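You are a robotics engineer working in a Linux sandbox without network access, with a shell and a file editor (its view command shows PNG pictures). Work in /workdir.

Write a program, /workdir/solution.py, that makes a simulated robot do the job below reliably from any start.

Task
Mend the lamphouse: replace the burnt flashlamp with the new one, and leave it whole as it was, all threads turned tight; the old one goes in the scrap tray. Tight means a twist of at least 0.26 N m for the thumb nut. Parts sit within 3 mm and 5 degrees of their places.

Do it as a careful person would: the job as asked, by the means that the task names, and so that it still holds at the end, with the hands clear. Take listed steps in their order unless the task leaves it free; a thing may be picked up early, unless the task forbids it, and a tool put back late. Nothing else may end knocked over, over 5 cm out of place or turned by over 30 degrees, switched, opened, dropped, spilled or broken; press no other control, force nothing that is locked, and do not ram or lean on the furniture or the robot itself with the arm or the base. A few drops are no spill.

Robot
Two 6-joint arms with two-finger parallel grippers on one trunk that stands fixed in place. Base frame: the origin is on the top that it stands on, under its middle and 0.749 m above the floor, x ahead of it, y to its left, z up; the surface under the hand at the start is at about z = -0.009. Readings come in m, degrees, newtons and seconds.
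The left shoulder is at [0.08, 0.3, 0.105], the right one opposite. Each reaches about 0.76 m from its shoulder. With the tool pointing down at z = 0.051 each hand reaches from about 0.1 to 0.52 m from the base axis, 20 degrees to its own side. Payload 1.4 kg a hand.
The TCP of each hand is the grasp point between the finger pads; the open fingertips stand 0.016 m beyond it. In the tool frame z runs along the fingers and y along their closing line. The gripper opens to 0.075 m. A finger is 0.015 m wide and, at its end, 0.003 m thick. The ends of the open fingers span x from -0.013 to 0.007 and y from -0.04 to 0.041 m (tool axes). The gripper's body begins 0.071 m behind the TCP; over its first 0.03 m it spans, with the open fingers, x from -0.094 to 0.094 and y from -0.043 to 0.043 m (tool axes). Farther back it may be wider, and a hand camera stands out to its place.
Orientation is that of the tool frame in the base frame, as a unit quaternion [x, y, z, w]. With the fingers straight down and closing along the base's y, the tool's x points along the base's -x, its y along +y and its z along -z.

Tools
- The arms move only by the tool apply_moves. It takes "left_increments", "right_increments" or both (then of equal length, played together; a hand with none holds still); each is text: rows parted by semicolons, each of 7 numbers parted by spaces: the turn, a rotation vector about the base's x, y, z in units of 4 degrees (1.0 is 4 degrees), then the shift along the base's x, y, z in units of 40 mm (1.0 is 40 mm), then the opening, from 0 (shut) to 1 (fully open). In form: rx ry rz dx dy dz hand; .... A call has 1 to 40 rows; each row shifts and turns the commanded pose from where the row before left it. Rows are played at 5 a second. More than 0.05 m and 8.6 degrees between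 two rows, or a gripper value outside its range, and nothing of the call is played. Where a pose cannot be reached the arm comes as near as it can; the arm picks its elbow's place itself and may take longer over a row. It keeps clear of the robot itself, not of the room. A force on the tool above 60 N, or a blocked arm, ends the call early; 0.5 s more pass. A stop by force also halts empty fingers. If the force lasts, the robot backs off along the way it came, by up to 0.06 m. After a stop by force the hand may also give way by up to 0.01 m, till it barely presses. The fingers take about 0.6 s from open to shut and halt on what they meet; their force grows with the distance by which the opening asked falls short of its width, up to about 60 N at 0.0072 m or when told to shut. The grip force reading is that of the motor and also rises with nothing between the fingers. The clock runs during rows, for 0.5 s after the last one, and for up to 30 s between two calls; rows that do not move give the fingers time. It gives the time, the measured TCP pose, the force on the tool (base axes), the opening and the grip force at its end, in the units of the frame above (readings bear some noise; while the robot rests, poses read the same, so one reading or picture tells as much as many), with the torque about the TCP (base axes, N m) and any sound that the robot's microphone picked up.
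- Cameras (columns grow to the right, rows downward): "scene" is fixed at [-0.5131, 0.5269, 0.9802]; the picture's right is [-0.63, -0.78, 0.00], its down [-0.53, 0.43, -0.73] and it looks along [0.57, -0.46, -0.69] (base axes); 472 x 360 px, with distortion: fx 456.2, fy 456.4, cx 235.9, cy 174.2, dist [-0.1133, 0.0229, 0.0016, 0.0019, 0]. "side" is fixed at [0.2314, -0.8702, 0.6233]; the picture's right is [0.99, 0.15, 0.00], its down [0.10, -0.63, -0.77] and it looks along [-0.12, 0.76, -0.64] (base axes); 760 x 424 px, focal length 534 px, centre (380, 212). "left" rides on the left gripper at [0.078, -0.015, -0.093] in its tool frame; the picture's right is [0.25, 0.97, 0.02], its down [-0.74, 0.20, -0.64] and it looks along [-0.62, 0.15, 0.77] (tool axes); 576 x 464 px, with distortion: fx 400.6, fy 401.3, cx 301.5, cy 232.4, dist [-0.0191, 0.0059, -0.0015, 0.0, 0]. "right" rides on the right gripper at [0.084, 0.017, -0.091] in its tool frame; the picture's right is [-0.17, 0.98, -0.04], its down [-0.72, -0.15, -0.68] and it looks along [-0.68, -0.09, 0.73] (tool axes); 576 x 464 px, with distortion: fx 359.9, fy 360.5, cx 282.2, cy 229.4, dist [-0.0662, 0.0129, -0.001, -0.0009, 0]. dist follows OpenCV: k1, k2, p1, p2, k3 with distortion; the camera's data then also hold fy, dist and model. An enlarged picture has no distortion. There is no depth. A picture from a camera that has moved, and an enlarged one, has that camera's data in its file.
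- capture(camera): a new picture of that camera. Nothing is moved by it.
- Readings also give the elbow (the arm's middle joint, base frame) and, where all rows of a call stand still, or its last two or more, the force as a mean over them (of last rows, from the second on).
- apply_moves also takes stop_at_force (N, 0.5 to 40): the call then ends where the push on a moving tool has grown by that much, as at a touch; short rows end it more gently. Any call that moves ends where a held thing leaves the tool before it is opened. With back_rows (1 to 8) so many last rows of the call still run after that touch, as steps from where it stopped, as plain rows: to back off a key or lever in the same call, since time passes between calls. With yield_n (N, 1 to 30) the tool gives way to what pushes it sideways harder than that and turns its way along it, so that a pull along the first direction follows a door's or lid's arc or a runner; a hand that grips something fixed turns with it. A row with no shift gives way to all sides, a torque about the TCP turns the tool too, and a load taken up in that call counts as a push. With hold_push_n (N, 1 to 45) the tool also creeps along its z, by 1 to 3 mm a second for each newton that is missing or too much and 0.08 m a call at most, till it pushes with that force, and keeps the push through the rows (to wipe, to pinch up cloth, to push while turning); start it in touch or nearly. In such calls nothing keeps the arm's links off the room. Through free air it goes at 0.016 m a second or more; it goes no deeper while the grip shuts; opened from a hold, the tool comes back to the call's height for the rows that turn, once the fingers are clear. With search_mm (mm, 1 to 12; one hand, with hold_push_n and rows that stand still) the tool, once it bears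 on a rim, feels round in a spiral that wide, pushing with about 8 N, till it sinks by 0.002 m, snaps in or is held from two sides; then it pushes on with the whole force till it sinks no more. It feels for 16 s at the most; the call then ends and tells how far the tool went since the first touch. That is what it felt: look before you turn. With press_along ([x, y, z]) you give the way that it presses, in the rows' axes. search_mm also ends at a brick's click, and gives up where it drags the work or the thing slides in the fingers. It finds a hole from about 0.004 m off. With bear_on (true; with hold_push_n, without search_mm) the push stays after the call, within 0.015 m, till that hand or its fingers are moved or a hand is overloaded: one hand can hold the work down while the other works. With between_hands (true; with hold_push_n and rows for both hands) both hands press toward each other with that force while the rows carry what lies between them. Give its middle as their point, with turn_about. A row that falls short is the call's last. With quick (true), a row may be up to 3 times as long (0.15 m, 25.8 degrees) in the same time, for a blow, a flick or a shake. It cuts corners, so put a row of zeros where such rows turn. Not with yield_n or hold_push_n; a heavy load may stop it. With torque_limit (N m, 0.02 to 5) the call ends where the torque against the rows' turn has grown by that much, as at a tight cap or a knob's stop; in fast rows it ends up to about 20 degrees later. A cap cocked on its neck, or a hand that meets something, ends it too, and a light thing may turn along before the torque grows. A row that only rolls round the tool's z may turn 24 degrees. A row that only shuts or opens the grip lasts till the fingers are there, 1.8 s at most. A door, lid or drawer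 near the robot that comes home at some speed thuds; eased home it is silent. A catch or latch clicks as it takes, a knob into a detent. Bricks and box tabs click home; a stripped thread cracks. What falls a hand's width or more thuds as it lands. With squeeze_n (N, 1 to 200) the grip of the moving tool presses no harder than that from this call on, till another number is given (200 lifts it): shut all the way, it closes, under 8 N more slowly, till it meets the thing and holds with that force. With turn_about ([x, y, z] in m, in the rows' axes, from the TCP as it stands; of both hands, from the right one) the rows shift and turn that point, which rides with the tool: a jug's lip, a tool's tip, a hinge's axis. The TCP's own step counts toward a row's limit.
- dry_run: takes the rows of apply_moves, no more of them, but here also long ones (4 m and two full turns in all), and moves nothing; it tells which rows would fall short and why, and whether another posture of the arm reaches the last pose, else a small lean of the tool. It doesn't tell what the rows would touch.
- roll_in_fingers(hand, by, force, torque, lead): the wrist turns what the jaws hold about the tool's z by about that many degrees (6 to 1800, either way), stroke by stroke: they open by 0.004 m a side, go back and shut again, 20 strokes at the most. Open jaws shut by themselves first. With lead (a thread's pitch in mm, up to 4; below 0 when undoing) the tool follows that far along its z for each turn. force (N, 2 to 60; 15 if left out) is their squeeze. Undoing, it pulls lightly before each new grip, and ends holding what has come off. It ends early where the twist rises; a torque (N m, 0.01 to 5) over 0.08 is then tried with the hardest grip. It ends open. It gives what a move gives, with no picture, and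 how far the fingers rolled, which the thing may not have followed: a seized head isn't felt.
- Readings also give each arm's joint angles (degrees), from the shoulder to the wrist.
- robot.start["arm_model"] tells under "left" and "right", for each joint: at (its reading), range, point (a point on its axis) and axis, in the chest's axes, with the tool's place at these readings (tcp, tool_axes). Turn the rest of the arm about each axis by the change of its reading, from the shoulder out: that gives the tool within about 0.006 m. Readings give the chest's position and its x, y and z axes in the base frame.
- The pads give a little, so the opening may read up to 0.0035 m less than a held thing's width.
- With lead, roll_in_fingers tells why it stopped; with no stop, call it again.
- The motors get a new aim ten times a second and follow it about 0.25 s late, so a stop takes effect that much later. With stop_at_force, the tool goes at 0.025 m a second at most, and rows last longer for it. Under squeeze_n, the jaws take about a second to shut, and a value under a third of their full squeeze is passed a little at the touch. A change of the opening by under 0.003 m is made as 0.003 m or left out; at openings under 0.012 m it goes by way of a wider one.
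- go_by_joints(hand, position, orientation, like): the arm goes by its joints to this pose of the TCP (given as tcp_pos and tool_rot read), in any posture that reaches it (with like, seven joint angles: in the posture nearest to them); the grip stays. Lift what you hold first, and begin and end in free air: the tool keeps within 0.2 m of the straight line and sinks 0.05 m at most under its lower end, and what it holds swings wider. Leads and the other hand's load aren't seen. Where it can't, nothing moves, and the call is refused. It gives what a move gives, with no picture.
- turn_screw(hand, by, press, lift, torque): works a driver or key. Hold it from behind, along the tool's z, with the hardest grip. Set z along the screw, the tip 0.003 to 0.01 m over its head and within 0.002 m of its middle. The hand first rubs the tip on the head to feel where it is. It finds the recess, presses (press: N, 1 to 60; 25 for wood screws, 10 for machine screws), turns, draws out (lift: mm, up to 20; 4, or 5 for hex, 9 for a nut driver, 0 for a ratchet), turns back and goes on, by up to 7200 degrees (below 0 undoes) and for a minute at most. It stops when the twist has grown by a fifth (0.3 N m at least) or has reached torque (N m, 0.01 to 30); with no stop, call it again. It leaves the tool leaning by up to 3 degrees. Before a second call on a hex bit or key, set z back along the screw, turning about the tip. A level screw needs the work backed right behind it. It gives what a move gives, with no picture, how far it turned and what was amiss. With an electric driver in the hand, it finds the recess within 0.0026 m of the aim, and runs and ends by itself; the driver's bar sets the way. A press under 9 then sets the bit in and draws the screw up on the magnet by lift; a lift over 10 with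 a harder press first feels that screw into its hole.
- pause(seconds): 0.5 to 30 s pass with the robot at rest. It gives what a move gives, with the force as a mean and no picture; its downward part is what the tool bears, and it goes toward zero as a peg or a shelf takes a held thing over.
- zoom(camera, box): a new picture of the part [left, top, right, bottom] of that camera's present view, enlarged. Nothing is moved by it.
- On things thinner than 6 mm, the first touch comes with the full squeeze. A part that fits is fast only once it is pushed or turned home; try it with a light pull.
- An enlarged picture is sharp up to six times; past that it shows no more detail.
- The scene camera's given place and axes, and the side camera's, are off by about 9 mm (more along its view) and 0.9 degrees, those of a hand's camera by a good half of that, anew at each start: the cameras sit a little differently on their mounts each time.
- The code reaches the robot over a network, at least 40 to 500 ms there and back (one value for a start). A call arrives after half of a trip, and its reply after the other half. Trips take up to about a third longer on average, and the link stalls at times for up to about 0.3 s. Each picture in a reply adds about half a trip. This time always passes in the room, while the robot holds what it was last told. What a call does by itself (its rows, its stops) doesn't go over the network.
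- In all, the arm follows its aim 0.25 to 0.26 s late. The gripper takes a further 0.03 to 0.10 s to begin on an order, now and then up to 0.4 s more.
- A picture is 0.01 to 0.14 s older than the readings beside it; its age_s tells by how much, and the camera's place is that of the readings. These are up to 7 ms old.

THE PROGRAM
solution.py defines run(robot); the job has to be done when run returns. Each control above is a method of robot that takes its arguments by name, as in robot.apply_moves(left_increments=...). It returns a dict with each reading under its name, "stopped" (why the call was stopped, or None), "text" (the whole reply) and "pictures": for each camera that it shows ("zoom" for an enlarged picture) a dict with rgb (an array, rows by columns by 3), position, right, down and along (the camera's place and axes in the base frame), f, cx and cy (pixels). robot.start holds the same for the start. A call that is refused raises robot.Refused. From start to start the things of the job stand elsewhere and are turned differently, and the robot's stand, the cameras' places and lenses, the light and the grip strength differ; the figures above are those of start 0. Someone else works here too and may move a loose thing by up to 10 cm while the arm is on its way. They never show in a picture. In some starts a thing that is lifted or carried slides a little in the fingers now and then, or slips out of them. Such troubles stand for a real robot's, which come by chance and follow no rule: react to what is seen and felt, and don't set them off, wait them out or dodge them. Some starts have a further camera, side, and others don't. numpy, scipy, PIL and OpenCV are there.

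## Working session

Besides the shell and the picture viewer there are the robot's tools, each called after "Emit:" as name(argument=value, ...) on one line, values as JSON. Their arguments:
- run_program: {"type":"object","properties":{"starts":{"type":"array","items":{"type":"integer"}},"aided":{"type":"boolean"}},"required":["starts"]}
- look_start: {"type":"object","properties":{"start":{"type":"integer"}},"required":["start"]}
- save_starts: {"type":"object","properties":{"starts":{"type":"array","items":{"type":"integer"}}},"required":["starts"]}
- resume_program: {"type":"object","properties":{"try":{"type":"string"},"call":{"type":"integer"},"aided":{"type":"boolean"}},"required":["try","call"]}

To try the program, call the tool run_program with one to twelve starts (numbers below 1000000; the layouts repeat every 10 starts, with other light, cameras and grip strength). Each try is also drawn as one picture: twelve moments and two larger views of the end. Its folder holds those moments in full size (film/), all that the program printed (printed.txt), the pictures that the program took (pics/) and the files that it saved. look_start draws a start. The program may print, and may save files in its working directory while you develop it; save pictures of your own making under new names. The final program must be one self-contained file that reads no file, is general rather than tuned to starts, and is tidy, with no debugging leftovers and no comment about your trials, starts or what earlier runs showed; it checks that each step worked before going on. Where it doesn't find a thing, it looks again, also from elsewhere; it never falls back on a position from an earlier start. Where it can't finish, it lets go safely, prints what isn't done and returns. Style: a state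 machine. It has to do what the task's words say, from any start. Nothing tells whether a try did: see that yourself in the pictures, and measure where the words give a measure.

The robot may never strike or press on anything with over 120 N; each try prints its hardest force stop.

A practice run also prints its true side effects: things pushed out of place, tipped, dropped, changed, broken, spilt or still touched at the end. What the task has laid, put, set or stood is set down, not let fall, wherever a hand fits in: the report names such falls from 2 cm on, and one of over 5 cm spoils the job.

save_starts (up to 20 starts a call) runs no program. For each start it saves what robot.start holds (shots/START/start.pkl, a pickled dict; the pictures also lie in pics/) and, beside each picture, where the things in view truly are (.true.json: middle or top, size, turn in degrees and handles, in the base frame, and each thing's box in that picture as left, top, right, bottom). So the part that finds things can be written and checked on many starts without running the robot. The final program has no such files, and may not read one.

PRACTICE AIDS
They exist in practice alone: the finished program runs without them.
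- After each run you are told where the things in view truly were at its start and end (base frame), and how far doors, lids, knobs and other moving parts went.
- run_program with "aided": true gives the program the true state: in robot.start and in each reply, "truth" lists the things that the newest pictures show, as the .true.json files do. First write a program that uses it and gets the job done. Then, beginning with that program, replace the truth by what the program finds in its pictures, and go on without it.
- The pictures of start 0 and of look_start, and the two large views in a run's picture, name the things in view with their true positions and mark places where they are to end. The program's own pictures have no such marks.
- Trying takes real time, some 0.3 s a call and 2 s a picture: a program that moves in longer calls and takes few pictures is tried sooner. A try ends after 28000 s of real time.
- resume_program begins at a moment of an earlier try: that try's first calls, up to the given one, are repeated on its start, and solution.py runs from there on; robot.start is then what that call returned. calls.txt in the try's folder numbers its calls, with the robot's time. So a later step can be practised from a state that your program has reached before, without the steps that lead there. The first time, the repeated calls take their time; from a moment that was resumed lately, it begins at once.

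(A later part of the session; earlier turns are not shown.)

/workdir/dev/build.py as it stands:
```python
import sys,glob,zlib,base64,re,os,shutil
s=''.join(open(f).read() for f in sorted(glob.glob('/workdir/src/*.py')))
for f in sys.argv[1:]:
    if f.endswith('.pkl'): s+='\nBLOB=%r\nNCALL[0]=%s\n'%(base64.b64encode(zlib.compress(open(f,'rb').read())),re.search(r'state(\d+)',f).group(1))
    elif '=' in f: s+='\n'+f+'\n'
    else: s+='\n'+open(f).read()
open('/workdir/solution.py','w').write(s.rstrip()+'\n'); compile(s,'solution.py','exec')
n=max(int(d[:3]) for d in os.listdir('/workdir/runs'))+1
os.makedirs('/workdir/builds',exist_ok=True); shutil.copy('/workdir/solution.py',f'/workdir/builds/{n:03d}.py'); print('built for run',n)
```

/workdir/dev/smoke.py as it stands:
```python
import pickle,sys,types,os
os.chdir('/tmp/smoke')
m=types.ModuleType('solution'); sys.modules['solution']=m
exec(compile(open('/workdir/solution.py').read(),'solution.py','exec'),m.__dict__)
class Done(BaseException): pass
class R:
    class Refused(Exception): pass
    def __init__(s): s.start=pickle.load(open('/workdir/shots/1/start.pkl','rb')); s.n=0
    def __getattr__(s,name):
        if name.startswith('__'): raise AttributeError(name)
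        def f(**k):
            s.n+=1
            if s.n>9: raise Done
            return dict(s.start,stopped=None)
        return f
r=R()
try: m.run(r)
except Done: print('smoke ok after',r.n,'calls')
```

```bash
cd /workdir; cat src/60_room.py; cat src/90_job.py
```

```text
# ----------------------------------------------------------------------------- the room and ways through it

JOINT_EFFORT = np.array([0.3, 0.3, 0.3, 0.15, 0.15, 0.08])


class Room:
    """The arms and all things, with the means to move among them."""

    def __init__(self, robot):
        self.belief = belief = Belief()
        self.arms = [Arm(robot, belief, side) for side in ("left", "right")]
        self.camera = Camera(robot, belief, "scene")
        size = belief.add([0.06])
        self.stand = Thing(belief, "stand", stand_shape(), belief.add([0]))
        self.leaflet = Thing(belief, "leaflet", leaflet_shape(), belief.add([0.01, 0.03, 0.02]))
        self.tray = Thing(belief, "scrap tray", tray_shape(), belief.add([0.025, 0.018, 0.02]), (RED, 180, 102, 18))
        self.cradle = Thing(belief, "lamp cradle", cradle_shape(), size, (BLUE, 140, 50, 7))
        self.body = Part(belief, "lamphouse", body_shape(), size, (ORANGE, 200, 46, 70),
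                         seat=0 * EZ, entry=0.06, width=0.052, tips=0.026, squeeze=200)
        self.old_lamp, self.new_lamp = [
            Part(belief, which + " flashlamp", lamp_shape(), size, (PLAIN, 120, 12, 6),
                 seat=LAMP_Z * EZ, entry=0.007, width=0.010, tips=-0.009, squeeze=12, sway=0.4)
            for which in ("burnt", "new")]
        self.hood = Part(belief, "reflector hood", hood_shape(), size, (GOLD, 146, 40, 18),
                         seat=HOOD_Z * EZ, entry=0.018, width=0.0337, tips=0.005, squeeze=35)
        self.plate = Part(belief, "clamp plate", plate_shape(), size, (ORANGE, 200, 46, 8),
                          seat=PLATE_Z * EZ, entry=STUD_TOP - PLATE_Z, width=0.0438, tips=0.0008, squeeze=45)
        self.nuts = [
            Part(belief, which + " thumb nut", nut_shape(), size, (DARK, 26, 26, 12), seat=(x, 0, NUT_Z + THREAD),
                 entry=STUD_TOP - NUT_Z - THREAD, width=0.0274, tips=0.003, squeeze=200, round_about=True)
            for which, x in (("first", -STUD_X), ("second", STUD_X))]
        self.hood.rests = np.array([(0, 0), (0, 90), (0, -90), (0, 180)]) * DEG
        self.hood.heaves = np.transpose(combinations([0, 180], [0, -14, 14, -28, 28], [0, 35, 45])) * DEG
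        for nut in self.nuts:
            nut.rests = np.array([(0, 0), (0, 180), *zip(*combinations(range(0, 360, 30), [41, 90]))]) * DEG
            nut.heaves = np.array([(90, -33, 73), (-90, 40, 73), (90, 0, 41), (90, -20, 41), (-90, 20, 41),
                                   *zip(*combinations(range(0, 360, 15), [0, -25, 25], [0]))]) * DEG
        self.things = [self.stand, self.leaflet, self.tray, self.cradle, self.body, self.old_lamp, self.new_lamp,
                       self.hood, self.plate, *self.nuts]
        self.working, self.bracing, self.slippery, self.needs_both = self.arms[0], None, False, False
        self.stand.put(belief, pose(0.007 * EZ), spread(0, 0))
        self.postures = {arm: self.sample_postures(arm) for arm in self.arms}

    def known(self, skip=()):
        return [thing for thing in self.things if thing.lowest().parent and thing not in skip]

    def other(self, arm):
        return self.arms[arm is self.arms[0]]

    def screens(self, skip=()):
        return self.known(skip) + [arm for arm in self.arms if arm not in skip]

    def pile(self, thing):
        """The thing with all that it lies on or under."""
        return [other for other in self.things if other.lowest() is thing.lowest()]

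    def outside(self, points, things):
        """How far points lie outside the area between the robot, these things and the table beside the leaflet."""
        corners = [thing.rim() for thing in things if thing.parent is self.belief and thing is not self.stand]
        if self.leaflet.parent:
            corners.append(apply(self.leaflet.pose(), self.leaflet.solid.frame() * (1.9, 0.8, 0)))
        sides = ConvexHull(np.vstack(corners + [arm.base for arm in self.arms] + [-0.03 * EX])[:, :2]).equations
        return (points[..., :2] @ sides[:, :2].T + sides[:, 2]).max(-1)

    def likely(self, thing):
        """Whether a thing is supposed to be near the others, and not where one of them is."""
        others = self.known(self.pile(thing))
        core = apply(thing.placed(), thing.solid.frame() * (0.8, 0.6, 0)) + 0.004 * EZ
        return self.outside(core, others).min() < 0.2 and all(other.distance(core).min() > 0 for other in others)

    def elbow_room(self, part):
        """How far a part keeps from all other things."""
        return min(other.distance(part.rim(0.002)).min() for other in self.known([part]))

    @staticmethod
    def blind_spots(arm):
        """The pixels of a hand's camera that the fingers and their load cover."""
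        lens, back = arm.camera.lens, inv(arm.camera.pose())
        pixels = np.stack(np.meshgrid(*[np.arange(3.5, size, 8) for size in lens.size]), -1)
        depth, _ = first_hit([(own.solid, back @ own.placed()) for own in (arm, arm.held) if own], lens.rays(pixels))
        covered = ndimage.binary_dilation(np.isfinite(depth).reshape(pixels.shape[:2]))
        return cv2.resize(covered.astype(np.uint8), lens.size.tolist()) > 0

    def sample_postures(self, arm, count=3000):
        """Joint angles with the hand all over the table, pointing down or leaning outward."""
        way, reach, height, roll = self.belief.random.uniform((-115 * DEG, 0.13, 0.05, -112 * DEG),
                                                              (115 * DEG, 0.48, 0.21, 112 * DEG), (count, 4)).T
        places = arm.base + np.column_stack([reach * np.cos(way), reach * np.sin(way), height])
        q = arm.solve(downward(places, way + np.pi + roll), read=True)
        return arm.within_limits(q[arm.leeway(q) > -12 * DEG], 3 * DEG)

    def roaming(self, arm):
        """The postures that keep a hand in its own work area, as unknown things may stand around that."""
        places = arm.read_pose(self.postures[arm])[:, :3, 3]
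        in_front = not self.leaflet.parent or apply(inv(self.leaflet.pose()), places)[:, 1] < 0.05
        return self.postures[arm][in_front & (self.outside(places, []) < 1.2 * places[:, 2] - 0.075)]

    def clearance(self, arm, q, gap=None, load=None, skip=(), table=True):
        """For rows of joint angles, how far the arm and its load keep from things, and how far from the robot's body.

        load is points in the tool's frame; left out, it is the thing that the hand holds. The other arm
        is one of the things; if it is skipped, it counts as folded away."""
        if load is None:
            load = apply(inv(arm.pose()), arm.held.rim()) if arm.held else np.zeros((0, 3))
        balls = np.vstack([arm.balls(gap), np.pad(load, ((0, 0), (0, 1)))])
        centres, radii = apply(arm.pose(q=q), balls[:, :3]), balls[:, 3]
        shoulder, elbow = np.split(arm.limb(q, 1, 2), 2, -2)
        bone = elbow - shoulder
        along = np.clip(((centres - shoulder) * bone).sum(-1) / (bone * bone).sum(-1), 0, 1)
        girth = 0.036 + 0.008 * ramp(along, 0.15, 0)
        to_bone = (norm(centres - shoulder - along[..., None] * bone) - radii - girth).min(-1)
        centres, radii = np.concatenate([centres, arm.forearm(q)], -2), np.pad(radii, (0, 7), constant_values=0.045)
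        other = self.other(arm)
        theirs, sizes = other.bulk(other.folded if other in skip else other.q)
        points = centres.reshape(-1, 3)
        apart = points[:, 2] - self.belief.pose()[2, 3] if table else np.ones(len(points))
        near = ((points > theirs.min(0) - 0.15) & (points < theirs.max(0) + 0.15)).all(1)
        apart[near] = np.minimum(apart[near], (cdist(points[near], theirs) - sizes).min(1) - 0.01)
        for thing in self.known([*skip, arm.held, self.stand]):
            apart = np.minimum(apart, thing.distance(points) - 0.004 * (thing is self.leaflet))
        apart, to_stand = np.reshape([apart, self.stand.distance(points) - 0.004], (2, *centres.shape[:-1])) - radii
        apart = np.where(radii > 0, apart, np.minimum(apart, to_stand))
        return np.array([apart.min(-1), np.minimum(to_stand.min(-1), to_bone)])

    @staticmethod
    def stretch(arm, a, b):
        """Rows of joint angles from a to b, without a."""
        T = arm.read_pose(np.linspace(a, b, 6))
        step = offset(T[:-1], T[1:])
        count = int(5 * max(norm(step[:, :3]).max() / 0.022, norm(step[:, 3:]).max() / (7 * DEG))) + 1
        return np.linspace(a, b, count + 1)[1:]

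    def route(self, arm, goal, margin):
        """Rows of joint angles to a goal, by a short way that keeps well clear and carries a load low."""
        def crowding(q, spare=0.0):
            """Infinite within the margin, which shrinks toward an end that has less room."""
            near_ends = at_ends[:, None] - 0.002 + 0.03 * ramp(cdist(q * JOINT_EFFORT, ends * JOINT_EFFORT), 0.05, 0.35)
            clear = self.clearance(arm, q)
            return np.where(clear - spare < near_ends.min(-1, initial=margin), np.inf, ramp(clear, 0.03, 0)).max(0)

        ends = np.array([arm.q, goal])
        at_ends = self.clearance(arm, ends)
        if at_ends[0, 1] < -0.003:
            raise Trouble(f"there is no room for the {arm.name}")
        postures = self.belief.random.permutation(self.roaming(arm))[:700]
        lifted = np.vstack([arm.solve(raised(arm.pose(q=ends), height), ends) for height in (0.02, 0.045, 0.08)])
        nodes = np.vstack([arm.within_limits(lifted[arm.leeway(lifted) > -15 * DEG], 2 * DEG), postures])
        nodes = np.vstack([ends, nodes[np.isfinite(crowding(nodes, 0.004))]])
        length = cdist(nodes * JOINT_EFFORT, nodes * JOINT_EFFORT)
        height = arm.read_pose(nodes)[:, 2, 3]
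        cost = length * (1 + (3 * (height + height[:, None]) if arm.held else 0)) + 0.03
        checked = np.eye(len(nodes), dtype=bool)
        for attempt in range(400):
            if attempt == 40:
                cost[(length > 0.22) & ~checked] = np.inf
            before = dijkstra(cost, indices=1, return_predecessors=True)[1]
            way = [0]
            while way[-1] > 1 or len(way) == 1:
                way.append(before[way[-1]])
            if way[-1] < 0:
                break
            legs = {(a, b): self.stretch(arm, nodes[a], nodes[b]) for a, b in zip(way, way[1:])}
            if all(checked[leg] for leg in legs):
                return np.vstack(list(legs.values()))
            for (a, b), rows in legs.items():
                if not checked[a, b]:
                    toll = 4 * crowding(np.linspace(nodes[a], nodes[b], 2 * len(rows) + 1)).mean()
                    cost[a, b] = cost[b, a] = cost[a, b] + toll * (length[a, b] + 1e-9)
                    checked[a, b] = checked[b, a] = True
        raise Trouble(f"there is no free way for the {arm.name}")

    def go(self, arm, goal):
        """Takes an arm through free air to these joint angles."""
        if arm.adrift:
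            arm.reaim()
        for margin in (0.01, 0.016, 0.024):
            path = self.route(arm, goal, margin)
            if not arm.refuses(path):
                arm.follow(path)
                arm.reaim()
                arm.sag += 0.15 * (np.clip(arm.aim - arm.q, -2 * DEG, 2 * DEG) - arm.sag)
                return
        raise Trouble(f"the {arm.name} would meet the robot itself")

    def rest(self, arm):
        """Folds an arm away on its own side."""
        way, reach = combinations(np.arange(0, 100, 10) * DEG, [0.19, 0.23, 0.28])
        turned = way * np.sign(arm.base[1])
        places = arm.base + np.column_stack([reach * np.cos(turned), reach * np.sin(turned), 0.165 + 0 * way])
        q = arm.within_limits(arm.solve(downward(places, turned + np.pi), read=True), 3 * DEG)
        clear = self.clearance(arm, q).min(0, initial=0.035)
        goal = q[np.argmax(clear - 0.01 * np.abs(way - 60 * DEG) - 0.05 * reach)]
        if np.abs(goal - arm.q).max() > 12 * DEG:
            self.go(arm, goal)

    def make_way(self, arm):
        self.working = arm
        if self.other(arm) is not self.bracing:
            self.rest(self.other(arm))


# ----------------------------------------------------------------------------- the job

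class Job:
    """The state machine. A state does one step, checks it and names the next state."""

    TRIES = 5
    STATES = [
        ("find the things", lambda job, room: job.survey()),
        ("loosen the first thumb nut", lambda job, room: job.loosen(room.nuts[0])),
        ("loosen the second thumb nut", lambda job, room: job.loosen(room.nuts[1])),
        ("take off the second thumb nut", lambda job, room: job.take_off(room.nuts[1])),
        ("take off the first thumb nut", lambda job, room: job.take_off(room.nuts[0])),
        ("lift off the clamp plate", lambda job, room: job.lift_off(room.plate)),
        ("lift off the reflector hood", lambda job, room: job.lift_off(room.hood)),
        ("lay the burnt flashlamp in the scrap tray", lambda job, room: job.scrap()),
        ("fit the new flashlamp", lambda job, room: job.fit(room.new_lamp)),
        ("fit the reflector hood", lambda job, room: job.fit(room.hood)),
        ("fit the clamp plate", lambda job, room: job.fit(room.plate)),
        ("screw on the first thumb nut", lambda job, room: job.screw_on(room.nuts[0])),
        ("screw on the second thumb nut", lambda job, room: job.screw_on(room.nuts[1])),
        ("draw the second thumb nut snug", lambda job, room: job.tighten(room.nuts[1], SNUG)),
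        ("tighten the first thumb nut", lambda job, room: job.tighten(room.nuts[0], TIGHT)),
        ("tighten the second thumb nut", lambda job, room: job.tighten(room.nuts[1], TIGHT)),
        ("try both thumb nuts again", lambda job, room: job.try_nuts()),
        ("look the work over", lambda job, room: job.look_over()),
        ("take the hands away", lambda job, room: job.withdraw()),
    ]

    def __init__(self, robot):
        self.robot, self.room = robot, Room(robot)
        self.eyes = Eyes(self.room)
        self.hands = Hands(self.room, self.eyes)
        self.state, self.failures, self.twists, self.home = 0, 0, {}, None

    def survey(self):
        room = self.room
        for part in (room.old_lamp, room.hood, room.plate):
            part.put(room.body, part.seat, IN_SEAT)
        for nut in room.nuts:
            nut.put(room.body, raised(nut.seat, 0.0004 - THREAD), spread((0.1, 0.1, 0.8), 0.2))
        room.new_lamp.put(room.cradle, pose(CRADLE_Z * EZ), spread((1.5, 0.7, 0.3), (0.2, 0.2, 0.8)))
        self.eyes.survey()
        self.home = room.body.pose()
        for part in (room.plate, room.hood):
            self.hands.book(part)

    def set_straight(self, inward=0.0):
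        """Has the lamphouse stand about as it did at first, or by so much nearer to the robot's middle."""
        goal = pose(-inward * np.sign(self.home[1, 3]) * EY) @ self.home
        for _ in range(3):
            astray = offset(self.room.body.pose(), goal) * (1, 1, 0, 0, 0, 1)
            if norm(astray / (spread(22, 10) if self.failures < 3 else spread(38, 22))) < 1:
                return
            self.hands.shove(astray)
        raise Trouble("the lamphouse doesn't slide to its place")

    def spanner(self, nut):
        """A hand for twisting a nut hard; the other one helps if the lamphouse has proved to slide."""
        if not self.room.slippery:
            return Spanner(self.hands, nut).alone()
        self.set_straight(0.04 * self.room.needs_both)
        first, second = self.room.nuts
        return Spanner(self.hands, nut).braced(second if nut is first else first)

    def loosen(self, nut):
        spanner = self.spanner(nut)
        spanner.loosen()
        spanner.let_go()

    def take_off(self, nut):
        if nut.parent is self.room.body:
            Spanner(self.hands, nut).alone().undo()
        self.lift_off(nut)

    def lift_off(self, part):
        if part.parent is not self.room.belief:
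            self.hands.bring(part, self.room.belief, *self.hands.parking(part))

    def scrap(self):
        if self.room.old_lamp.parent is not self.room.tray:
            along, askew, end = combinations([-0.008, 0, 0.008], np.arange(-20, 21, 10) * DEG, [0, np.pi])
            self.hands.bring(self.room.old_lamp, self.room.tray, flat(np.outer(along, EX) + TRAY_Z * EZ, askew + end),
                             40 * np.abs(along) + np.abs(askew))

    def seated(self, part):
        """Whether a part is believed to lie in its place, which for a nut is anywhere on its thread."""
        if part.parent is not self.room.body:
            return False
        miss = np.abs(offset(self.room.body.spot(part.seat @ part.turns), part.pose())).min(0)
        if part in self.room.nuts:
            return (miss < spread((2, 2, 7.5), (5, 5, 180))).all()
        return (miss < spread(2.9, (180 if part is self.room.new_lamp else 4, 2.3, 3))).all()

    def fit(self, part):
        if not self.seated(part):
            self.hands.bring(part, self.room.body, part.seat @ part.turns)
        if not self.seated(part):
            raise Trouble(f"the {part.name} doesn't sit right")

    def screw_on(self, nut):
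        """Leaves a nut a little short of the clamp plate, which one tight nut would tip over the hood's end."""
        self.fit(nut)
        spanner = Spanner(self.hands, nut).alone()
        spanner.run_down(0.0013)
        if spanner.height() > 0.003:
            spanner.undo()
            raise Trouble(f"the {nut.name} doesn't take the thread")
        spanner.let_go()

    def tighten(self, nut, twist):
        """Tells how far the nut had to be turned."""
        spanner = self.spanner(nut)
        turned, self.twists[nut] = spanner.draw_to(twist)
        if spanner.let_go() > 0.002:
            raise Trouble(f"the {nut.name} doesn't bear on the clamp plate")
        return turned

    def try_nuts(self):
        """Goes from nut to nut till they give no more, since tightening the one can ease the other."""
        for count, nut in enumerate(3 * self.room.nuts):
            if self.tighten(nut, TIGHT) < 28 * DEG and count:
                return
        raise Trouble("the thumb nuts keep giving")

    def look_over(self):
        for part in (self.room.old_lamp, self.room.plate):
            self.hands.refind(self.eyes.nearest_arm(part.pose()[:3, 3]), part)
        self.set_straight()
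        for part in (self.room.plate, *self.room.nuts):
            if not self.seated(part):
                raise Trouble(f"the {part.name} doesn't sit right")

    def withdraw(self):
        for arm in self.room.arms:
            self.room.rest(arm)

    def raise_hands(self):
        """Takes the hands up. After a second failure, it has them set aside what they hold."""
        self.room.bracing = None
        for arm in self.room.arms:
            if arm.held and not self.hands.holding(arm, arm.held):
                self.hands.seek(arm)
            else:
                self.hands.back_off(arm)
            if arm.held and self.failures > 1:
                self.hands.set_aside(arm)

    def empty_hands(self):
        for arm in self.room.arms:
            if arm.held:
                self.hands.abandon(arm)

    def recover(self):
        """Gets the hands clear, and finds again what has got lost."""
        self.raise_hands()
        for thing in self.room.things:
            if thing.parent is None and thing.mark:
                self.eyes.find(thing)

    def attempt(self, name, action):
        """Tells whether an action went well."""
        try:
            action()
            return True
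        except (Trouble, self.robot.Refused) as trouble:
            print(f"While trying to {name}: {trouble}.")
            self.hands.mishaps.append((self.room.working, self.room.working.q))
            return False

    def step(self):
        name, action = self.STATES[self.state]
        ready = not self.failures or self.attempt("get ready again", self.recover)
        if ready and self.attempt(name, lambda: action(self, self.room)):
            self.state, self.failures = self.state + 1, 0
            for arm in self.room.arms:
                arm.barred.clear()
        else:
            self.failures += 1

    def give_up(self):
        for action in (self.raise_hands, self.empty_hands, self.withdraw):
            any(self.attempt("let go safely", action) for _ in range(2))
        print("Not done: " + "; ".join(name for name, _ in self.STATES[self.state:-1]) + ".")

    def run(self):
        while self.state < len(self.STATES) and self.failures < self.TRIES:
            self.step()
        if self.failures:
            self.give_up()
        else:
            print("The lamphouse is mended. The thumb nuts took {:.2f} and {:.2f} N m.".format(*self.twists.values()))


def run(robot):
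    Job(robot).run()
```

```bash
cd /workdir/dev; cat fuzz.py; cat fz2.py; timeout 300 python3 fz2.py 389 399 2>&1 | tail -n 30
```

```text
# planner fuzz: random layout jitter, arm errors, disturbances, simulated refusals; job.run() with retries
from fake import *
import io,contextlib
def seg(c,a,b):
    t=np.clip(((c-a)*(b-a)).sum(-1)/(((b-a)**2).sum(-1)+1e-12),0,1); return norm(c-a-t[...,None]*(b-a))
ORIG={}
def orig(cls,n): return ORIG.setdefault((cls,n),cls.__dict__[n])
def fuzz(seed):
    k=seed%10; rng=np.random.default_rng(seed); rb=Fake(k+10*int(rng.integers(4))); job=Job(rb); R=job.room; B=R.belief; B.random=np.random.default_rng(seed)
    if k==4:
        L={n:flat((x,y,0),a*DEG) for n,x,y,a in(('lamphouse body',.217,.112,-97),('leaflet',.392,.085,-100),('scrap tray',.189,-.206,-94),('lamp cradle',.275,.338,-102))}; sc=.955
    else: L,sc=layout(k)
    B.x[R.body.size]=sc-1; B.x[B.table_slot]=rng.uniform(-.01,.01)
    for a in R.arms: B.x[a.zero_slot]=rng.normal(0,np.array([1,.7,.7,1.4,1.4,1.4])*DEG); B.x[a.base_slot]=rng.normal(0,spread((1,1,3),.15))
    for n in L: L[n]=pose((*rng.normal(0,.003,2),0))@L[n]@spin(EZ,rng.normal(0,.7*DEG))
    harsh=rng.uniform(-.002,.007); notes=[]; low=[1]
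    def bad(a,q):
        b=a.balls().copy(); b[-1,3]=.017; c=apply(a.read_pose(q),b[:,:3]); sh,el=np.split(apply(a.links(q)[:,1],a.points[1:3]),2,1)
        d=np.min([seg(c,sh,el)-.032,norm(c-sh)-.044]+[norm(np.maximum(np.abs(c-o.base)-(.038,.102,.026),0))-.011 for o in R.arms],0)
        return (d-b[:,3]).min(1)<harsh
    def play(self,aims,gaps=None,**o):
        aims=self.within_limits(np.array(aims),.6*DEG); gaps=np.broadcast_to(self.asked if gaps is None else gaps,len(aims))
        T=self.read_pose(aims); d=offset(T[:-1],T[1:]); f=3 if o.get('quick') else 1
        assert norm(d[:,:3]).max(initial=0)<.05*f and norm(d[:,3:]).max(initial=0)<8.6*DEG*f,(norm(d[:,:3]).max(),norm(d[:,3:]).max()/DEG)
        no=bad(self,aims)&~bad(self,self.q[None]); self.aim=self.q=np.vstack([self.q,aims[~no]])[-1]
        self.asked=gaps[-1]; self.gap=self.asked if self.asked else self.wide; self.solid=finger_shape(self.gap)
        if no.any(): self.adrift=True; self.barred.append(self.q); return 'out of reach'
    def refuses(s,p): r=bool(bad(s,p).any() and not bad(s,s.q[None])[0]); return r
    Arm.reaim=lambda s:setattr(s,"adrift",False); Arm.play=play; Arm.refuses=refuses; Arm.wide=0
    def clasp(s,arm,part): arm.wide=part.width*sc; arm.grip(0)
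    Hands.clasp=clasp
    def td(arm,target): arm.move(target); return 0
    Hands.touch_down=staticmethod(td)
    Spanner.twist=lambda s,readings=1: (s.height()<1e-5)*.6
    Eyes.look=lambda s,*a,**k: True
    def glance(s,arm):
        if not s.bare.any(): s.bare=R.outside(CHART,R.things)<0
    Eyes.glance=glance; Eyes.measure_fingers=lambda s,a:None
    View.__init__=lambda s,*a:None
    ov=orig(Eyes,'overview'); Eyes.overview=lambda s: ov(s)[:0]
    names={R.body:'lamphouse body',R.leaflet:'leaflet',R.tray:'scrap tray',R.cradle:'lamp cradle'}
    Eyes.spot=lambda s,v,t,wrong=():t.put(B,L[names[t]],ANYWHERE) or True
    victim=[R.hood,R.plate,R.cradle,R.tray,R.plate,R.hood,*R.nuts][rng.integers(8)]; ap=orig(Hands,'approach'); done=[]
    def approach(s,arm,target,th):
        if th and th.lowest() is victim and not done:
            th=victim; done.append(1); b0=th.base
            for _ in range(100):
                th.base=pose(rot(EZ*rng.uniform(0,TURN))[0]*rng.uniform(.05,.1))@b0@spin(EZ,rng.uniform(-.3,.3))
                if all(o.distance(th.rim()).min()>.015 for o in R.known(R.pile(th))) and th.base[0,3]>.1: break
            else: th.base=b0
            notes.append('%s->%s'%(th.name,np.round(th.base[:2,3]/MM))); raise Trouble('moved')
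        return ap(s,arm,target,th)
    Hands.approach=approach
    slipat=rng.choice([1,2,14,15,16,99,99,99]); cs=orig(Spanner,'check_stand')
    def check(s):
        if job.state>=slipat and not s.helper and (not s.ballast or rng.random()<.03):
            R.body.base=R.body.base@nudge(np.array([rng.normal(0,.002),rng.normal(0,.008),0,0,0,rng.uniform(3,12)*DEG*(1 if job.state<3 else -1)]))
        cs(s)
    Spanner.check_stand=check
    rt=orig(Room,'route')
    def route(s,arm,goal,margin):
        p=rt(s,arm,goal,margin); low[0]=min(low[0],s.clearance(arm,p)[0].min()); return p
    Room.route=route
    t0=time.time(); out=io.StringIO()
    with contextlib.redirect_stdout(out):
        try: job.run()
        except Exception: print('CRASH',traceback.format_exc()[-600:])
    lines=[l.replace('While trying to ','') for l in out.getvalue().splitlines() if 'stay put' not in l and ': moved' not in l and 'is mended' not in l]
    print(seed,'FAIL' if job.state<len(job.STATES) else 'ok','%.0fs low %.0f harsh %.0f slip %d'%(time.time()-t0,low[0]/MM,harsh/MM,slipat),*notes,'|',' '.join(l[:700 if 'CRASH' in out.getvalue() else 110] for l in lines if 'Not done' not in l),flush=True)
    return job
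if __name__=='__main__':
    for s in range(*map(int,sys.argv[1:])): fuzz(s)
from fuzz import *
np.set_printoptions(precision=0,suppress=True,linewidth=200)
go=Room.go
def g(s,arm,goal):
    try: go(s,arm,goal)
    except Trouble as e:
        ends=np.array([arm.q,goal]); st=[f.name for f in traceback.extract_stack()][-7:-1]
        c=apply(arm.pose(q=goal),arm.balls()[:,:3]); w=min(((t.distance(c)-arm.balls()[:,3]).min()/MM,t.name) for t in s.known([arm.held]))
        print(e,'/'.join(st),ends/DEG,'clear',s.clearance(arm,ends)/MM,'gap %.0f %.0f'%(arm.gap/MM,arm.asked/MM),'%.0f %s'%w,file=sys.stderr); raise
Room.go=g
for s in sys.argv[1:]: fuzz(int(s))
there is no room for the left hand bring/bring/pick/straddle/approach/approach [[ 26. -14. 114.  78.  90.  99.]
 [-11.  32.  77.  53.  90.   0.]] clear [[62. -8.]
 [50. 66.]] gap 63 63 -4 leaflet
there is no room for the left hand bring/bring/pick/straddle/approach/approach [[ 26. -14. 114.  78.  90.  99.]
 [-11.  32.  77.  53.  90.   0.]] clear [[62. -8.]
 [50. 66.]] gap 63 63 -4 leaflet
there is no room for the left hand bring/bring/pick/straddle/approach/approach [[ 26. -14. 114.  78.  90.  99.]
 [-11.  32.  77.  53.  90.   0.]] clear [[62. -8.]
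 [50. 66.]] gap 63 63 -4 leaflet
there is no room for the left hand bring/bring/pick/straddle/approach/approach [[ 26. -14. 114.  78.  90.  99.]
 [-11.  32.  77.  53.  90.   0.]] clear [[62. -8.]
 [50. 66.]] gap 63 63 -4 leaflet
389 FAIL 18s low 12 harsh 5 slip 16 reflector hood->[505. 383.] | fit the reflector hood: there is no room for the left hand. fit the reflector hood: there is no room for the left hand. fit the reflector hood: there is no room for the left hand. fit the reflector hood: there is no room for the left hand.
there is no room for the left hand bring/bring/pick/straddle/approach/approach [[ 25. -13. 114.  81.  89.  95.]
 [-14.  62.  23.  81.  94.  19.]] clear [[ 58.  -5.]
 [ 54. 136.]] gap 63 63 -1 leaflet
there is no room for the left hand bring/bring/pick/straddle/approach/approach [[ 25. -13. 114.  81.  89.  95.]
 [-14.  62.  23.  81.  94.  19.]] clear [[ 58.  -5.]
 [ 54. 136.]] gap 63 63 -1 leaflet
there is no room for the left hand bring/bring/pick/straddle/approach/approach [[ 25. -13. 114.  81.  89.  95.]
 [-14.  62.  23.  81.  94.  19.]] clear [[ 58.  -5.]
 [ 54. 136.]] gap 63 63 -1 leaflet
there is no room for the left hand bring/bring/pick/straddle/approach/approach [[ 25. -13. 114.  81.  89.  95.]
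 [-14.  62.  23.  81.  94.  19.]] clear [[ 58.  -5.]
 [ 54. 136.]] gap 63 63 -1 leaflet
399 FAIL 20s low 12 harsh 1 slip 99 reflector hood->[525. 408.] | fit the reflector hood: there is no room for the left hand. fit the reflector hood: there is no room for the left hand. fit the reflector hood: there is no room for the left hand. fit the reflector hood: there is no room for the left hand.
```

```bash
cd /workdir; cat src/50_arm.py; cat src/85_spanner.py
```

```text
# ----------------------------------------------------------------------------- the arms

OPEN = 0.075
FINGERTIP = 0.0202


class Arm:
    """One arm. A read pose is what its motors tell; pose() is where the fingers are believed to be.

    The joints are soft and have friction, so they come to rest short of their aim. The postures that have
    proved out of reach in the present step of the job are barred."""

    TO_FINGERS = pose((0, 0.0005, -0.0034))
    SLACK = np.array([0.18, 0, 0, 0.05, 0.08, 0.05]) * DEG
    PLAY = np.array([0.12, 0.06, 0.06, 0.12, 0.12, 0.12]) * DEG
    STIFFNESS = np.array([80, 80, 80, 10, 10, 10])
    WOBBLE = spread(0.25, 0.06)

    def __init__(self, robot, belief, side):
        self.robot, self.belief, self.side, self.name = robot, belief, side, side + " hand"
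        model = robot.start["arm_model"][side]
        self.joints = [k for k, axis in enumerate(model["axis"]) if np.any(axis)]
        chest = np.array(robot.start["chest position"]).round(3)
        self.axes = unit(np.array(model["axis"])[self.joints])
        self.points = np.array(model["point"])[self.joints] + chest
        self.origin = np.array(model["at"])[self.joints] * DEG
        self.limits = np.array(model["range"])[self.joints] * DEG
        self.tool = pose(model["tcp"] + chest, Rotation.from_matrix(np.array(model["tool_axes"]).T).as_matrix())
        self.base = self.points[0] * (1, 1, 0)
        self.folded = np.array([60 * np.sign(self.base[1] * self.axes[0, 2]), -8, 103, 85, 90, 0]) * DEG
        self.zero_slot = belief.add(np.array([1.5, 1, 1, 2, 2, 2]) * DEG)
        self.gain_slot = belief.add([0.005, 0.015, 0.015, 0.015, 0.008, 0.003])
        self.slack_slot = belief.add(np.array([0.06, 0.03, 0.03, 0.07, 0.07, 0.07]) * DEG)
        self.base_slot = belief.add(spread((1, 1, 3), 0.15))
        self.tool_slot = belief.add(spread(1, 0.15))
        self.play_slot = belief.add(self.PLAY)
        self.wobble_slot = belief.add(self.WOBBLE)
        self.q, self.heading, self.sag, self.held = self.origin, np.zeros(6), np.zeros(6), None
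        self.take(robot.start)
        self.aim, self.asked, self.barred = self.q, self.gap, []
        self.reaim()
        self.camera = Camera(robot, belief, side, self)

    # Where things are for given joint angles

    def links(self, q):
        """How each link has moved from its place in the arm's model."""
        R = rot((q - self.origin)[..., None] * self.axes)
        moved = pose(self.points - (R @ self.points[..., None])[..., 0], R)
        for k in range(1, 6):
            moved[..., k, :, :] = moved[..., k - 1, :, :] @ moved[..., k, :, :]
        return moved

    def true_links(self, x=None, q=None):
        q, value = self.q if q is None else q, self.belief.value
        true = (q + value(self.zero_slot, x) + value(self.gain_slot, x) * (q - self.origin) + value(self.play_slot, x)
                - (self.SLACK + value(self.slack_slot, x)) * self.heading)
        foot = pose(self.base) @ nudge(value(self.base_slot, x)) @ pose(-self.base)
        return foot[..., None, :, :] @ self.links(true)

    def read_pose(self, q):
        return self.links(q)[..., -1, :, :] @ self.tool

    def fingers(self, x=None):
        value = self.belief.value
        return self.tool @ self.TO_FINGERS @ nudge(value(self.tool_slot, x) + value(self.wobble_slot, x))

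    def pose(self, x=None, q=None):
        return self.true_links(x, q)[..., -1, :, :] @ self.fingers(x)

    placed = pose

    def levers(self, links):
        """For each joint, how the tool shifts and turns with it."""
        axes = (links[..., :3, :3] @ self.axes[..., None])[..., 0]
        points = (links[..., :3, :3] @ self.points[..., None])[..., 0] + links[..., :3, 3]
        return np.concatenate([np.cross(axes, (links[..., -1:, :, :] @ self.tool)[..., :3, 3] - points), axes], -1)

    def solve(self, target, q=None, read=False):
        """The joint readings that bring the fingers to poses; far beyond the limits where there are none."""
        if q is None:
            way, sense = bearing(target[..., :3, 3] - self.base), self.axes[0, 2]
            roll = wrap(bearing(target[..., 0]) - way - np.pi)
            q = np.stack(np.broadcast_arrays(sense * way, 0.2, 1.7, 1.2, np.pi / 2, -sense * roll), -1)
        tool = self.tool if read else self.fingers()
        for _ in range(14):
            links = self.links(q) if read else self.true_links(q=q)
            T = links[..., -1, :, :] @ tool
            miss = np.concatenate([(target - T)[..., :3, 3], rotvec(target @ inv(T))], -1)
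            there = np.abs(miss).max(-1, keepdims=True) < 2e-5
            if there.all():
                break
            J = self.levers(links)
            step = np.linalg.solve(J @ J.swapaxes(-1, -2) + 1e-6 * np.eye(6), J @ miss[..., None])[..., 0]
            q = q + step / np.maximum(1, np.abs(step).max(-1, keepdims=True) / 0.5)
        return np.where(there, q, TURN)

    def leeway(self, q):
        """The angle that is left to the nearest joint limit."""
        return np.minimum(q - self.limits[:, 0], self.limits[:, 1] - q).min(-1)

    def within_limits(self, q, margin):
        return np.clip(q, self.limits[:, 0] + margin, self.limits[:, 1] - margin)

    def limb(self, q, link, count):
        """Points along the upper arm (link 1) or the forearm (link 2)."""
        return apply(self.true_links(q=q)[..., link, :, :], np.linspace(*self.points[link:link + 2], count))

    def forearm(self, q):
        """The centres of balls that cover the forearm and the wrist's motor."""
        motor = apply(self.true_links(q=q)[..., 3, :, :], self.points[4:5])
        return np.concatenate([self.limb(q, 2, 6), motor], -2)

    def balls(self, gap=None):
        return hand_balls(max(self.gap, self.asked) if gap is None else gap, self.camera.mount[1, 3])

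    def bulk(self, q, gap=None):
        """The centres and radii of balls that cover the hand and the arm."""
        balls = self.balls(gap)
        centres = np.concatenate([apply(self.pose(q=q), balls[:, :3]), self.limb(q, 1, 6), self.forearm(q)], -2)
        return centres, np.concatenate([balls[:, 3], np.full(6, 0.06), np.full(7, 0.045)])

    def hold(self):
        """The pose of the held thing in the tool's frame."""
        return inv(self.pose()) @ self.held.pose()

    def lead_for(self, force, torque=(0, 0, 0), q=None):
        """How far the aim has to lead for the tool to press in this way."""
        return self.levers(self.true_links(q=q)) @ np.concatenate([force, torque]) / self.STIFFNESS

    def push(self):
        """The force with which the joints press the tool down, friction included."""
        return -np.linalg.solve(self.levers(self.true_links()), self.STIFFNESS * (self.aim - self.q - self.sag))[2]

    # Readings

    def note(self, read):
        self.passes(self.solve(read, self.q, read=True))

    def passes(self, q):
        self.heading = np.clip(self.heading + (q - self.q) / (0.2 * DEG), -1, 1)
        self.q = q

    def take(self, reply, lead_in=None):
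        """Takes in the readings of a reply; lead_in is the way that the joints last went."""
        def reading(name):
            return reply[f"{self.side}_{name}"]

        q = self.solve(pose(reading("tcp_pos"), Rotation.from_quat(reading("tool_rot")).as_matrix()),
                       np.array(reading("joint angles"))[self.joints] * DEG, read=True)
        keep = 0.95 * np.exp(-np.abs(q - self.q).max() / (25 * DEG))
        self.belief.loosen(self.play_slot, self.PLAY * np.sqrt(1 - keep ** 2), keep)
        self.belief.loosen(self.wobble_slot, self.WOBBLE * np.sqrt(1 - keep ** 2), keep)
        self.belief.loosen(self.zero_slot, np.full(6, 0.005 * DEG))
        if lead_in is not None:
            self.passes(q - lead_in)
        self.passes(q)
        self.gap, self.twist = reading("finger_gap"), reading("ft_torque")[2]
        self.solid = finger_shape(self.gap)

    # Moves

    def rows(self, aims, gaps):
        """The text for rows of joint angles and openings, from the present aim on."""
        T = self.read_pose(np.vstack([self.aim, aims]))
        rows = np.column_stack([rotvec(T[1:] @ inv(T[:-1])) / (4 * DEG), np.diff(T[:, :3, 3], axis=0) / 0.04,
                                np.clip(np.broadcast_to(gaps, len(aims)) / OPEN, 0, 1)])
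        return {f"{self.side}_increments": "; ".join(" ".join(f"{v:.5f}" for v in row) for row in rows)}

    def play(self, aims, gaps=None, **options):
        """Plays rows of joint angles and openings. Tells why the robot stopped, or None."""
        aims = self.within_limits(np.array(aims), 0.6 * DEG)
        gaps = np.full(len(aims), self.asked if gaps is None else gaps, float)
        jump = offset(self.read_pose(self.aim), self.read_pose(aims[0])) / (3 if options.get("quick") else 1)
        more = int(max(norm(jump[:3]) / 0.045, norm(jump[3:]) / (8 * DEG)))
        aims = np.vstack([np.linspace(self.aim, aims[0], more + 2)[1:-1], aims])
        gaps = np.pad(gaps, (more, 0), constant_values=self.asked)
        for first in range(0, len(aims), 40):
            some = slice(first, first + 40)
            reply = self.robot.apply_moves(**self.rows(aims[some], gaps[some]), **options)
            last_way = aims[some][-1] - aims[some][-4:][0]
            self.take(reply, last_way * (np.abs(last_way) > DEG))
            self.aim, self.asked = aims[some][-1], gaps[some][-1]
            if reply["stopped"] or any("out of reach" in key for key in reply):
                self.aim, self.adrift = self.q, True
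                self.barred += [] if reply["stopped"] else [self.q]
                return reply["stopped"] or "out of reach"
        return None

    def refuses(self, path):
        """Whether the robot would fall short anywhere along a path of joint angles."""
        reply = self.robot.dry_run(**self.rows(path[::-1][::len(path) // 40 + 1][::-1], self.asked))
        return any("fall short" in key for key in reply)

    def reaim(self):
        """In free air: tells the robot the aim anew, as stops and rows that fall short set its own one off."""
        angles = np.zeros(7)
        angles[self.joints] = self.aim / DEG
        self.adrift, here = False, self.read_pose(self.aim)
        try:
            self.take(self.robot.go_by_joints(hand=self.side, position=here[:3, 3].tolist(), like=angles.tolist(),
                                              orientation=Rotation.from_matrix(here[:3, :3]).as_quat().tolist()))
        except self.robot.Refused:
            self.adrift = True

    def trace(self, poses):
        """Joint angles along poses of the fingers."""
        path = self.solve(poses)
        if self.leeway(path).min() < -DEG:
            raise Trouble(f"the {self.name} can't reach")
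        return path

    def upward(self, start, height):
        """Joint angles on the way straight up from a pose; the tool leans where the wrist can't keep it as it is."""
        poses = between(start, raised(start, height), 0.008)
        for _ in range(5):
            path = self.solve(poses)
            near = self.leeway(path) > -25 * DEG
            if not near.any():
                raise Trouble(f"the {self.name} can't reach")
            path = self.within_limits(path[near], 2 * DEG)
            poses = pose(poses[near, :3, 3], self.pose(q=path)[:, :3, :3])
        return path

    def follow(self, path, **options):
        """Goes along joint angles through free air."""
        fading = np.clip(1 - np.arange(1, len(path) + 1) / 3, 0, 1)[:, None]
        aims = path + self.sag + fading * (self.aim - self.q - self.sag)
        stopped = self.play(np.vstack([aims, path[-1] + self.sag]), **options)
        if stopped:
            raise Trouble(f"the {self.name} was stopped: {stopped}")

    def move(self, target, pace=0.015, **options):
        """Goes straight to a pose, by pace metres a row."""
        self.follow(self.trace(between(self.pose(), target, pace)), **options)

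    def steer(self, target, pace=0.005, free=True):
        """Goes straight to a pose and keeps the aim ahead by what the joints lag.

        In free air, a joint that has to turn back is relieved of its lead at once."""
        path = self.trace(between(self.pose(), target, pace, 4 * DEG))
        lead, miss = self.aim - self.q, path[-1] - self.q
        if free:
            lead = np.where((miss * (lead - self.sag) < 0) & (np.abs(miss) > 0.04 * DEG), self.sag, lead)
        stopped = self.play(np.vstack([path, path[-1]]) + np.clip(lead, -3.5 * DEG, 3.5 * DEG))
        if stopped:
            raise Trouble(f"the {self.name} was stopped: {stopped}")

    def settle(self, target, within=0.5 * MM, tries=6):
        """In free air: creeps on against the joints' friction till the fingers are over or at the target."""
        for _ in range(tries):
            miss = offset(self.pose(), target) * (1, 1, 0.5, 0.03, 0.04, 0.08)
            if max(norm(miss[:3]), norm(miss[3:])) < within:
                return
            self.steer(target)

    def grip(self, gap, **options):
        self.play([self.aim] * 2, gap, **options)


# ----------------------------------------------------------------------------- turning a nut

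# Twists in N m. TIGHT lies well over the 0.26 that are asked for, as the joints' friction blurs the readings.
SNUG = 0.18
TIGHT = 0.42
ANGLES = np.arange(0, 360, 5) * DEG


def best_stroke(costs, enough):
    """The worth, beginning and end of a long and easy stroke, given the cost of each of the ANGLES."""
    strokes = [(0, 0, 0)]
    for most in (1.0, 1.5, 2.2, 3.0, 4.5, 6.5, 9.0):
        for run, in ndimage.find_objects(ndimage.label(np.tile(costs, 2) < most)[0]):
            low, high = run.start * ANGLES[1], (run.stop - 1) * ANGLES[1]
            strokes.append((min(high - low, enough) / (2 + most), low, high))
    return max(strokes, key=lambda stroke: (round(stroke[0], 6), stroke[2] - stroke[1]))


class Spanner:
    """A hand at a nut that sits on its stud. It turns the nut in strokes; angles grow as it is undone.

    A lamphouse that would turn along is held by a helper, or else pressed down with ballast newtons."""

    def __init__(self, hands, nut, lean=0):
        self.hands, self.room, self.nut = hands, hands.room, nut
        self.hold = hands.holds(nut, [lean])[1][0]
        self.costs = {arm: hands.strain(arm, nut, self.hold, nut.pose() @ spin(EZ, ANGLES), self.room.body)
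                      for arm in self.room.arms}
        self.arm = self.low = self.high = self.angle = self.helper = self.stood = None
        self.idle, self.ballast, self.lead = [np.array([0.04, 0.11])], 0, np.zeros(6)

    def alone(self):
        """Gives the work to the hand with the best stroke."""
        strokes = [(*best_stroke(self.costs[arm], 210 * DEG), arm) for arm in self.room.arms]
        _, self.low, self.high, self.arm = max(strokes, key=lambda stroke: stroke[0])
        if self.high - self.low < 24 * DEG:
            raise Trouble(f"no hand can turn the {self.nut.name}")
        return self

    def braced(self, other_nut):
        """Has one hand keep the lamphouse from turning, by the other nut, if there is a stroke beside it."""
        gap, tools, strokes = self.nut.opening() + 0.012, self.tool(ANGLES), []
        helpers = {Spanner(self.hands, other_nut, lean): 0.03 * abs(lean) for lean in (0, -20, 20)}
        for arm, mate in (self.room.arms, self.room.arms[::-1]):
            mine, radii = arm.bulk(arm.solve(np.stack([tools, raised(tools, 0.04)])), gap)
            for helper, toll in helpers.items():
                for k in np.flatnonzero(np.isfinite(helper.costs[mate]))[::2]:
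                    theirs, sizes = mate.bulk(mate.solve(helper.tool(ANGLES[k])), gap)
                    apart = (cdist(mine.reshape(-1, 3), theirs) - sizes).min(1).reshape(mine.shape[:3]) - radii
                    crowding = 9 * ramp(apart.min((0, 2)), 0.06, 0.01) ** 2
                    costs = self.costs[arm] + helper.costs[mate][k] + toll + crowding
                    strokes.append((*best_stroke(costs, 60 * DEG), arm, helper, ANGLES[k]))
        _, self.low, self.high, self.arm, helper, angle = max(strokes, key=lambda stroke: stroke[0], default=[0] * 6)
        if self.high - self.low < 24 * DEG:
            self.ballast = 15
            return self.alone()
        helper.arm = self.room.other(self.arm)
        self.hands.eyes.acquaint(self.arm)
        helper.reach(angle)
        self.helper, self.room.bracing = helper, helper.arm
        return self

    def tool(self, angle):
        return self.nut.pose() @ spin(EZ, angle) @ inv(self.hold)

    def aims(self, end, step):
        angles = np.linspace(self.angle, end, int(abs(end - self.angle) / step) + 2)
        self.angle = end
        return self.arm.trace(self.tool(angles)) + self.arm.sag

    def height(self):
        """How far the nut stands above the clamp plate."""
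        return (inv(self.room.body.pose()) @ self.nut.pose())[2, 3] / self.nut.scale() - NUT_Z

    def count(self, angle):
        """Believes that the nut has followed its thread for this angle."""
        self.nut.base = raised(self.nut.base, np.clip(PITCH * angle / TURN, -self.height(), THREAD - self.height()))
        self.nut.doubt((0, 0, 0.3 * abs(angle) / TURN), 0)

    def reach(self, angle):
        self.hands.use(self.arm)
        self.hands.straddle(self.arm, self.nut, lambda: self.tool(angle))
        self.angle, self.stood = angle, self.room.body.pose()
        self.hands.clasp(self.arm, self.nut)

    def regrip(self, angle):
        """Opens the fingers, turns back to an angle and shuts them again."""
        arm = self.arm
        arm.play([arm.q + arm.sag], self.nut.opening())
        if arm.adrift:
            arm.reaim()
        arm.play(self.aims(angle, 22 * DEG), quick=True)
        if not self.hands.eyes.look(arm, self.nut) and not self.hands.eyes.look(arm, self.nut):
            raise Trouble(f"the {self.nut.name} isn't seen on its stud")
        arm.settle(self.tool(angle), within=1.2 * MM, tries=2)
        self.hands.clasp(arm, self.nut)

    def wind_up(self, sense):
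        """Sees to a grip from which the hand can turn that way, and tells how far it can."""
        start, end = (self.low, self.high)[::sense]
        if self.angle is None:
            self.reach(start)
        elif sense * (end - self.angle) < 4 * DEG or self.arm.adrift or not self.hands.holding(self.arm, self.nut):
            self.regrip(start)
        return abs(end - self.angle)

    def swing(self):
        """How far the lamphouse has turned since the hand came."""
        return offset(self.stood, self.room.body.pose())[5]

    def righting(self):
        """The force with which the hand turns the lamphouse back about the helper."""
        if not self.helper:
            return np.zeros(3)
        across = unit(np.cross((self.nut.pose() - self.helper.nut.pose())[:3, 3], EZ))
        return np.clip(1.2 * self.swing() / DEG, -5, 5) * across

    def turn(self, by, push=0.0, **options):
        """Turns the nut while pressing it down with that force. Tells whether the turn was stopped."""
        start, aims = self.angle, self.aims(self.angle + by, 21 * DEG)
        leads = self.arm.lead_for(self.righting() - push * EZ, q=aims)
        aims, self.lead = aims + leads, leads[-1]
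        stopped = self.arm.play(np.vstack([aims[1:], aims[-1]]), quick=True, **options)
        if stopped:
            middle = (self.low + self.high) / 2
            self.angle = middle + rotvec(self.arm.pose() @ inv(self.tool(middle)))[2]
        self.count(self.angle - start)
        return stopped

    def check_stand(self):
        """Looks whether the lamphouse has stood the twist."""
        seen = any(self.hands.eyes.look(self.arm, thing) for thing in (self.room.plate, self.room.body))
        if not seen or abs(self.swing()) > (8 if self.helper else 2.5) * DEG:
            self.room.slippery = True
            self.room.needs_both |= self.ballast > 0
            raise Trouble(f"the lamphouse doesn't stay put as the {self.nut.name} is turned")

    def loosen(self):
        for step in (6 * DEG, 8 * DEG, 12 * DEG, 14 * DEG):
            self.turn(min(self.wind_up(1), step), self.ballast)
            self.check_stand()

    def undo(self):
        """Turns the nut off its thread, and ends holding it above the stud."""
        arm, nut, pull = self.arm, self.nut, 7
        for _ in range(int(14 * TURN / (self.high - self.low))):
            self.turn(self.wind_up(1))
            if self.height() > THREAD - 0.0004 and self.hands.holding(arm, nut):
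                on_stud, pull = arm.pose(), min(pull + 1.5 * (self.high - self.low) / TURN, 15)
                if self.hands.draw_up(arm, 0.004, pull):
                    nut.base = raised(nut.base, (arm.pose() - on_stud)[2, 3])
                    self.hands.adopt(arm, nut, spin(EZ, self.angle), self.hold)
                    nut.haunts = [(self.room.body, nut.seat)]
                    self.hands.draw_up(arm, nut.entry + 0.002, pull + 3)
                    self.hands.check_hold(arm)
                    return
        raise Trouble(f"the {nut.name} doesn't come off")

    def torques(self):
        """The twist against tightening, as it is read and as the wrist's lag tells it."""
        lag = self.arm.q + self.lead - self.arm.aim
        return np.array([self.arm.twist, (Arm.STIFFNESS * lag * self.arm.axes[:, 2])[5]])

    def twist(self):
        """The twist beyond that of a nut that runs freely."""
        return np.mean(self.torques() - np.median(self.idle, 0))

    def run_down(self, height):
        """Runs the nut down its thread till it stands that high above the clamp plate, or meets resistance."""
        for _ in range(int(11 * TURN / (self.high - self.low))):
            stroke = self.wind_up(-1)
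            by = np.clip((self.height() - height) / PITCH * TURN, 2 * DEG, stroke)
            if self.turn(-by, push=2, torque_limit=0.2) or self.height() < height + 0.0001:
                return

    def draw_to(self, wanted):
        """Turns the nut on in small steps till the twist is as wanted, or nearly so where things slip.

        Tells how far that was, and the twist."""
        twists, turned = [SNUG], 0
        while len(twists) < 150 and (np.array(twists) > 0.28).sum() < 30:
            bearing_down = max(twists[-2:]) > 0.1
            step = min(self.wind_up(-1), (5 if bearing_down else 8) * DEG)
            self.turn(-step, self.ballast * bearing_down)
            twists, turned = twists + [self.twist()], turned + step
            if twists[-1] < 0.14 and not bearing_down:
                self.idle.append(self.torques())
            self.check_stand()
            enough = min(wanted, 0.36) if self.ballast or (np.array(twists) > 0.28).sum() > 12 else wanted
            confirmed = len(twists) > 2 and twists[-2] > enough - 0.1
            if twists[-1] > (enough if confirmed else wanted + 0.15):
                return turned, twists[-1]
        raise Trouble(f"the {self.nut.name} doesn't get tight")

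    def let_go(self):
        """Takes the hands off, and tells how high the nut is seen to stand."""
        eyes = self.hands.eyes
        self.hands.release(self.arm, self.nut)
        self.nut.doubt((0, 0, 0.5), 0)
        seen = eyes.look(self.arm, self.nut)
        if self.helper:
            self.room.rest(self.arm)
            self.room.bracing = None
            self.helper.let_go()
        if not (seen or eyes.inspect(self.arm, self.nut)):
            raise Trouble(f"the {self.nut.name} isn't seen on its stud")
        return self.height()
```

```bash
cd /workdir; pkill -f fuzz.py; python3 dev/build.py && python3 dev/smoke.py 2>&1 | tail -n 5; cp solution.py builds/final_v6.py; wc -l solution.py; grep -n -i -E "truth|pickle|open\(|hook|debug" solution.py | head; head -n 30 solution.py
```

```text
built for run 36
smoke ok after 10 calls
2439 solution.py
"""Replaces the burnt flashlamp in the lamphouse.

Job, at the end of this file, is the state machine. Its steps use Eyes, which fit models of the things to the
pictures, Hands and Spanner, which carry parts and turn nuts, and Room, which finds free ways for the arms.
"""

import cv2
import numpy as np
from scipy import ndimage
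from scipy.sparse.csgraph import dijkstra
from scipy.spatial import ConvexHull
from scipy.spatial.distance import cdist
from scipy.spatial.transform import Rotation

MM = 0.001
DEG = np.pi / 180
TURN = 2 * np.pi
EX, EY, EZ = np.eye(3)


class Trouble(Exception):
    """A step did not work out."""


# ----------------------------------------------------------------------------- rigid motions
# Poses are 4 x 4 matrices. These functions also take stacks of their arguments.

def rot(v):
    v = np.asarray(v, float)
    return Rotation.from_rotvec(v.reshape(-1, 3)).as_matrix().reshape(v.shape + (3,))
```

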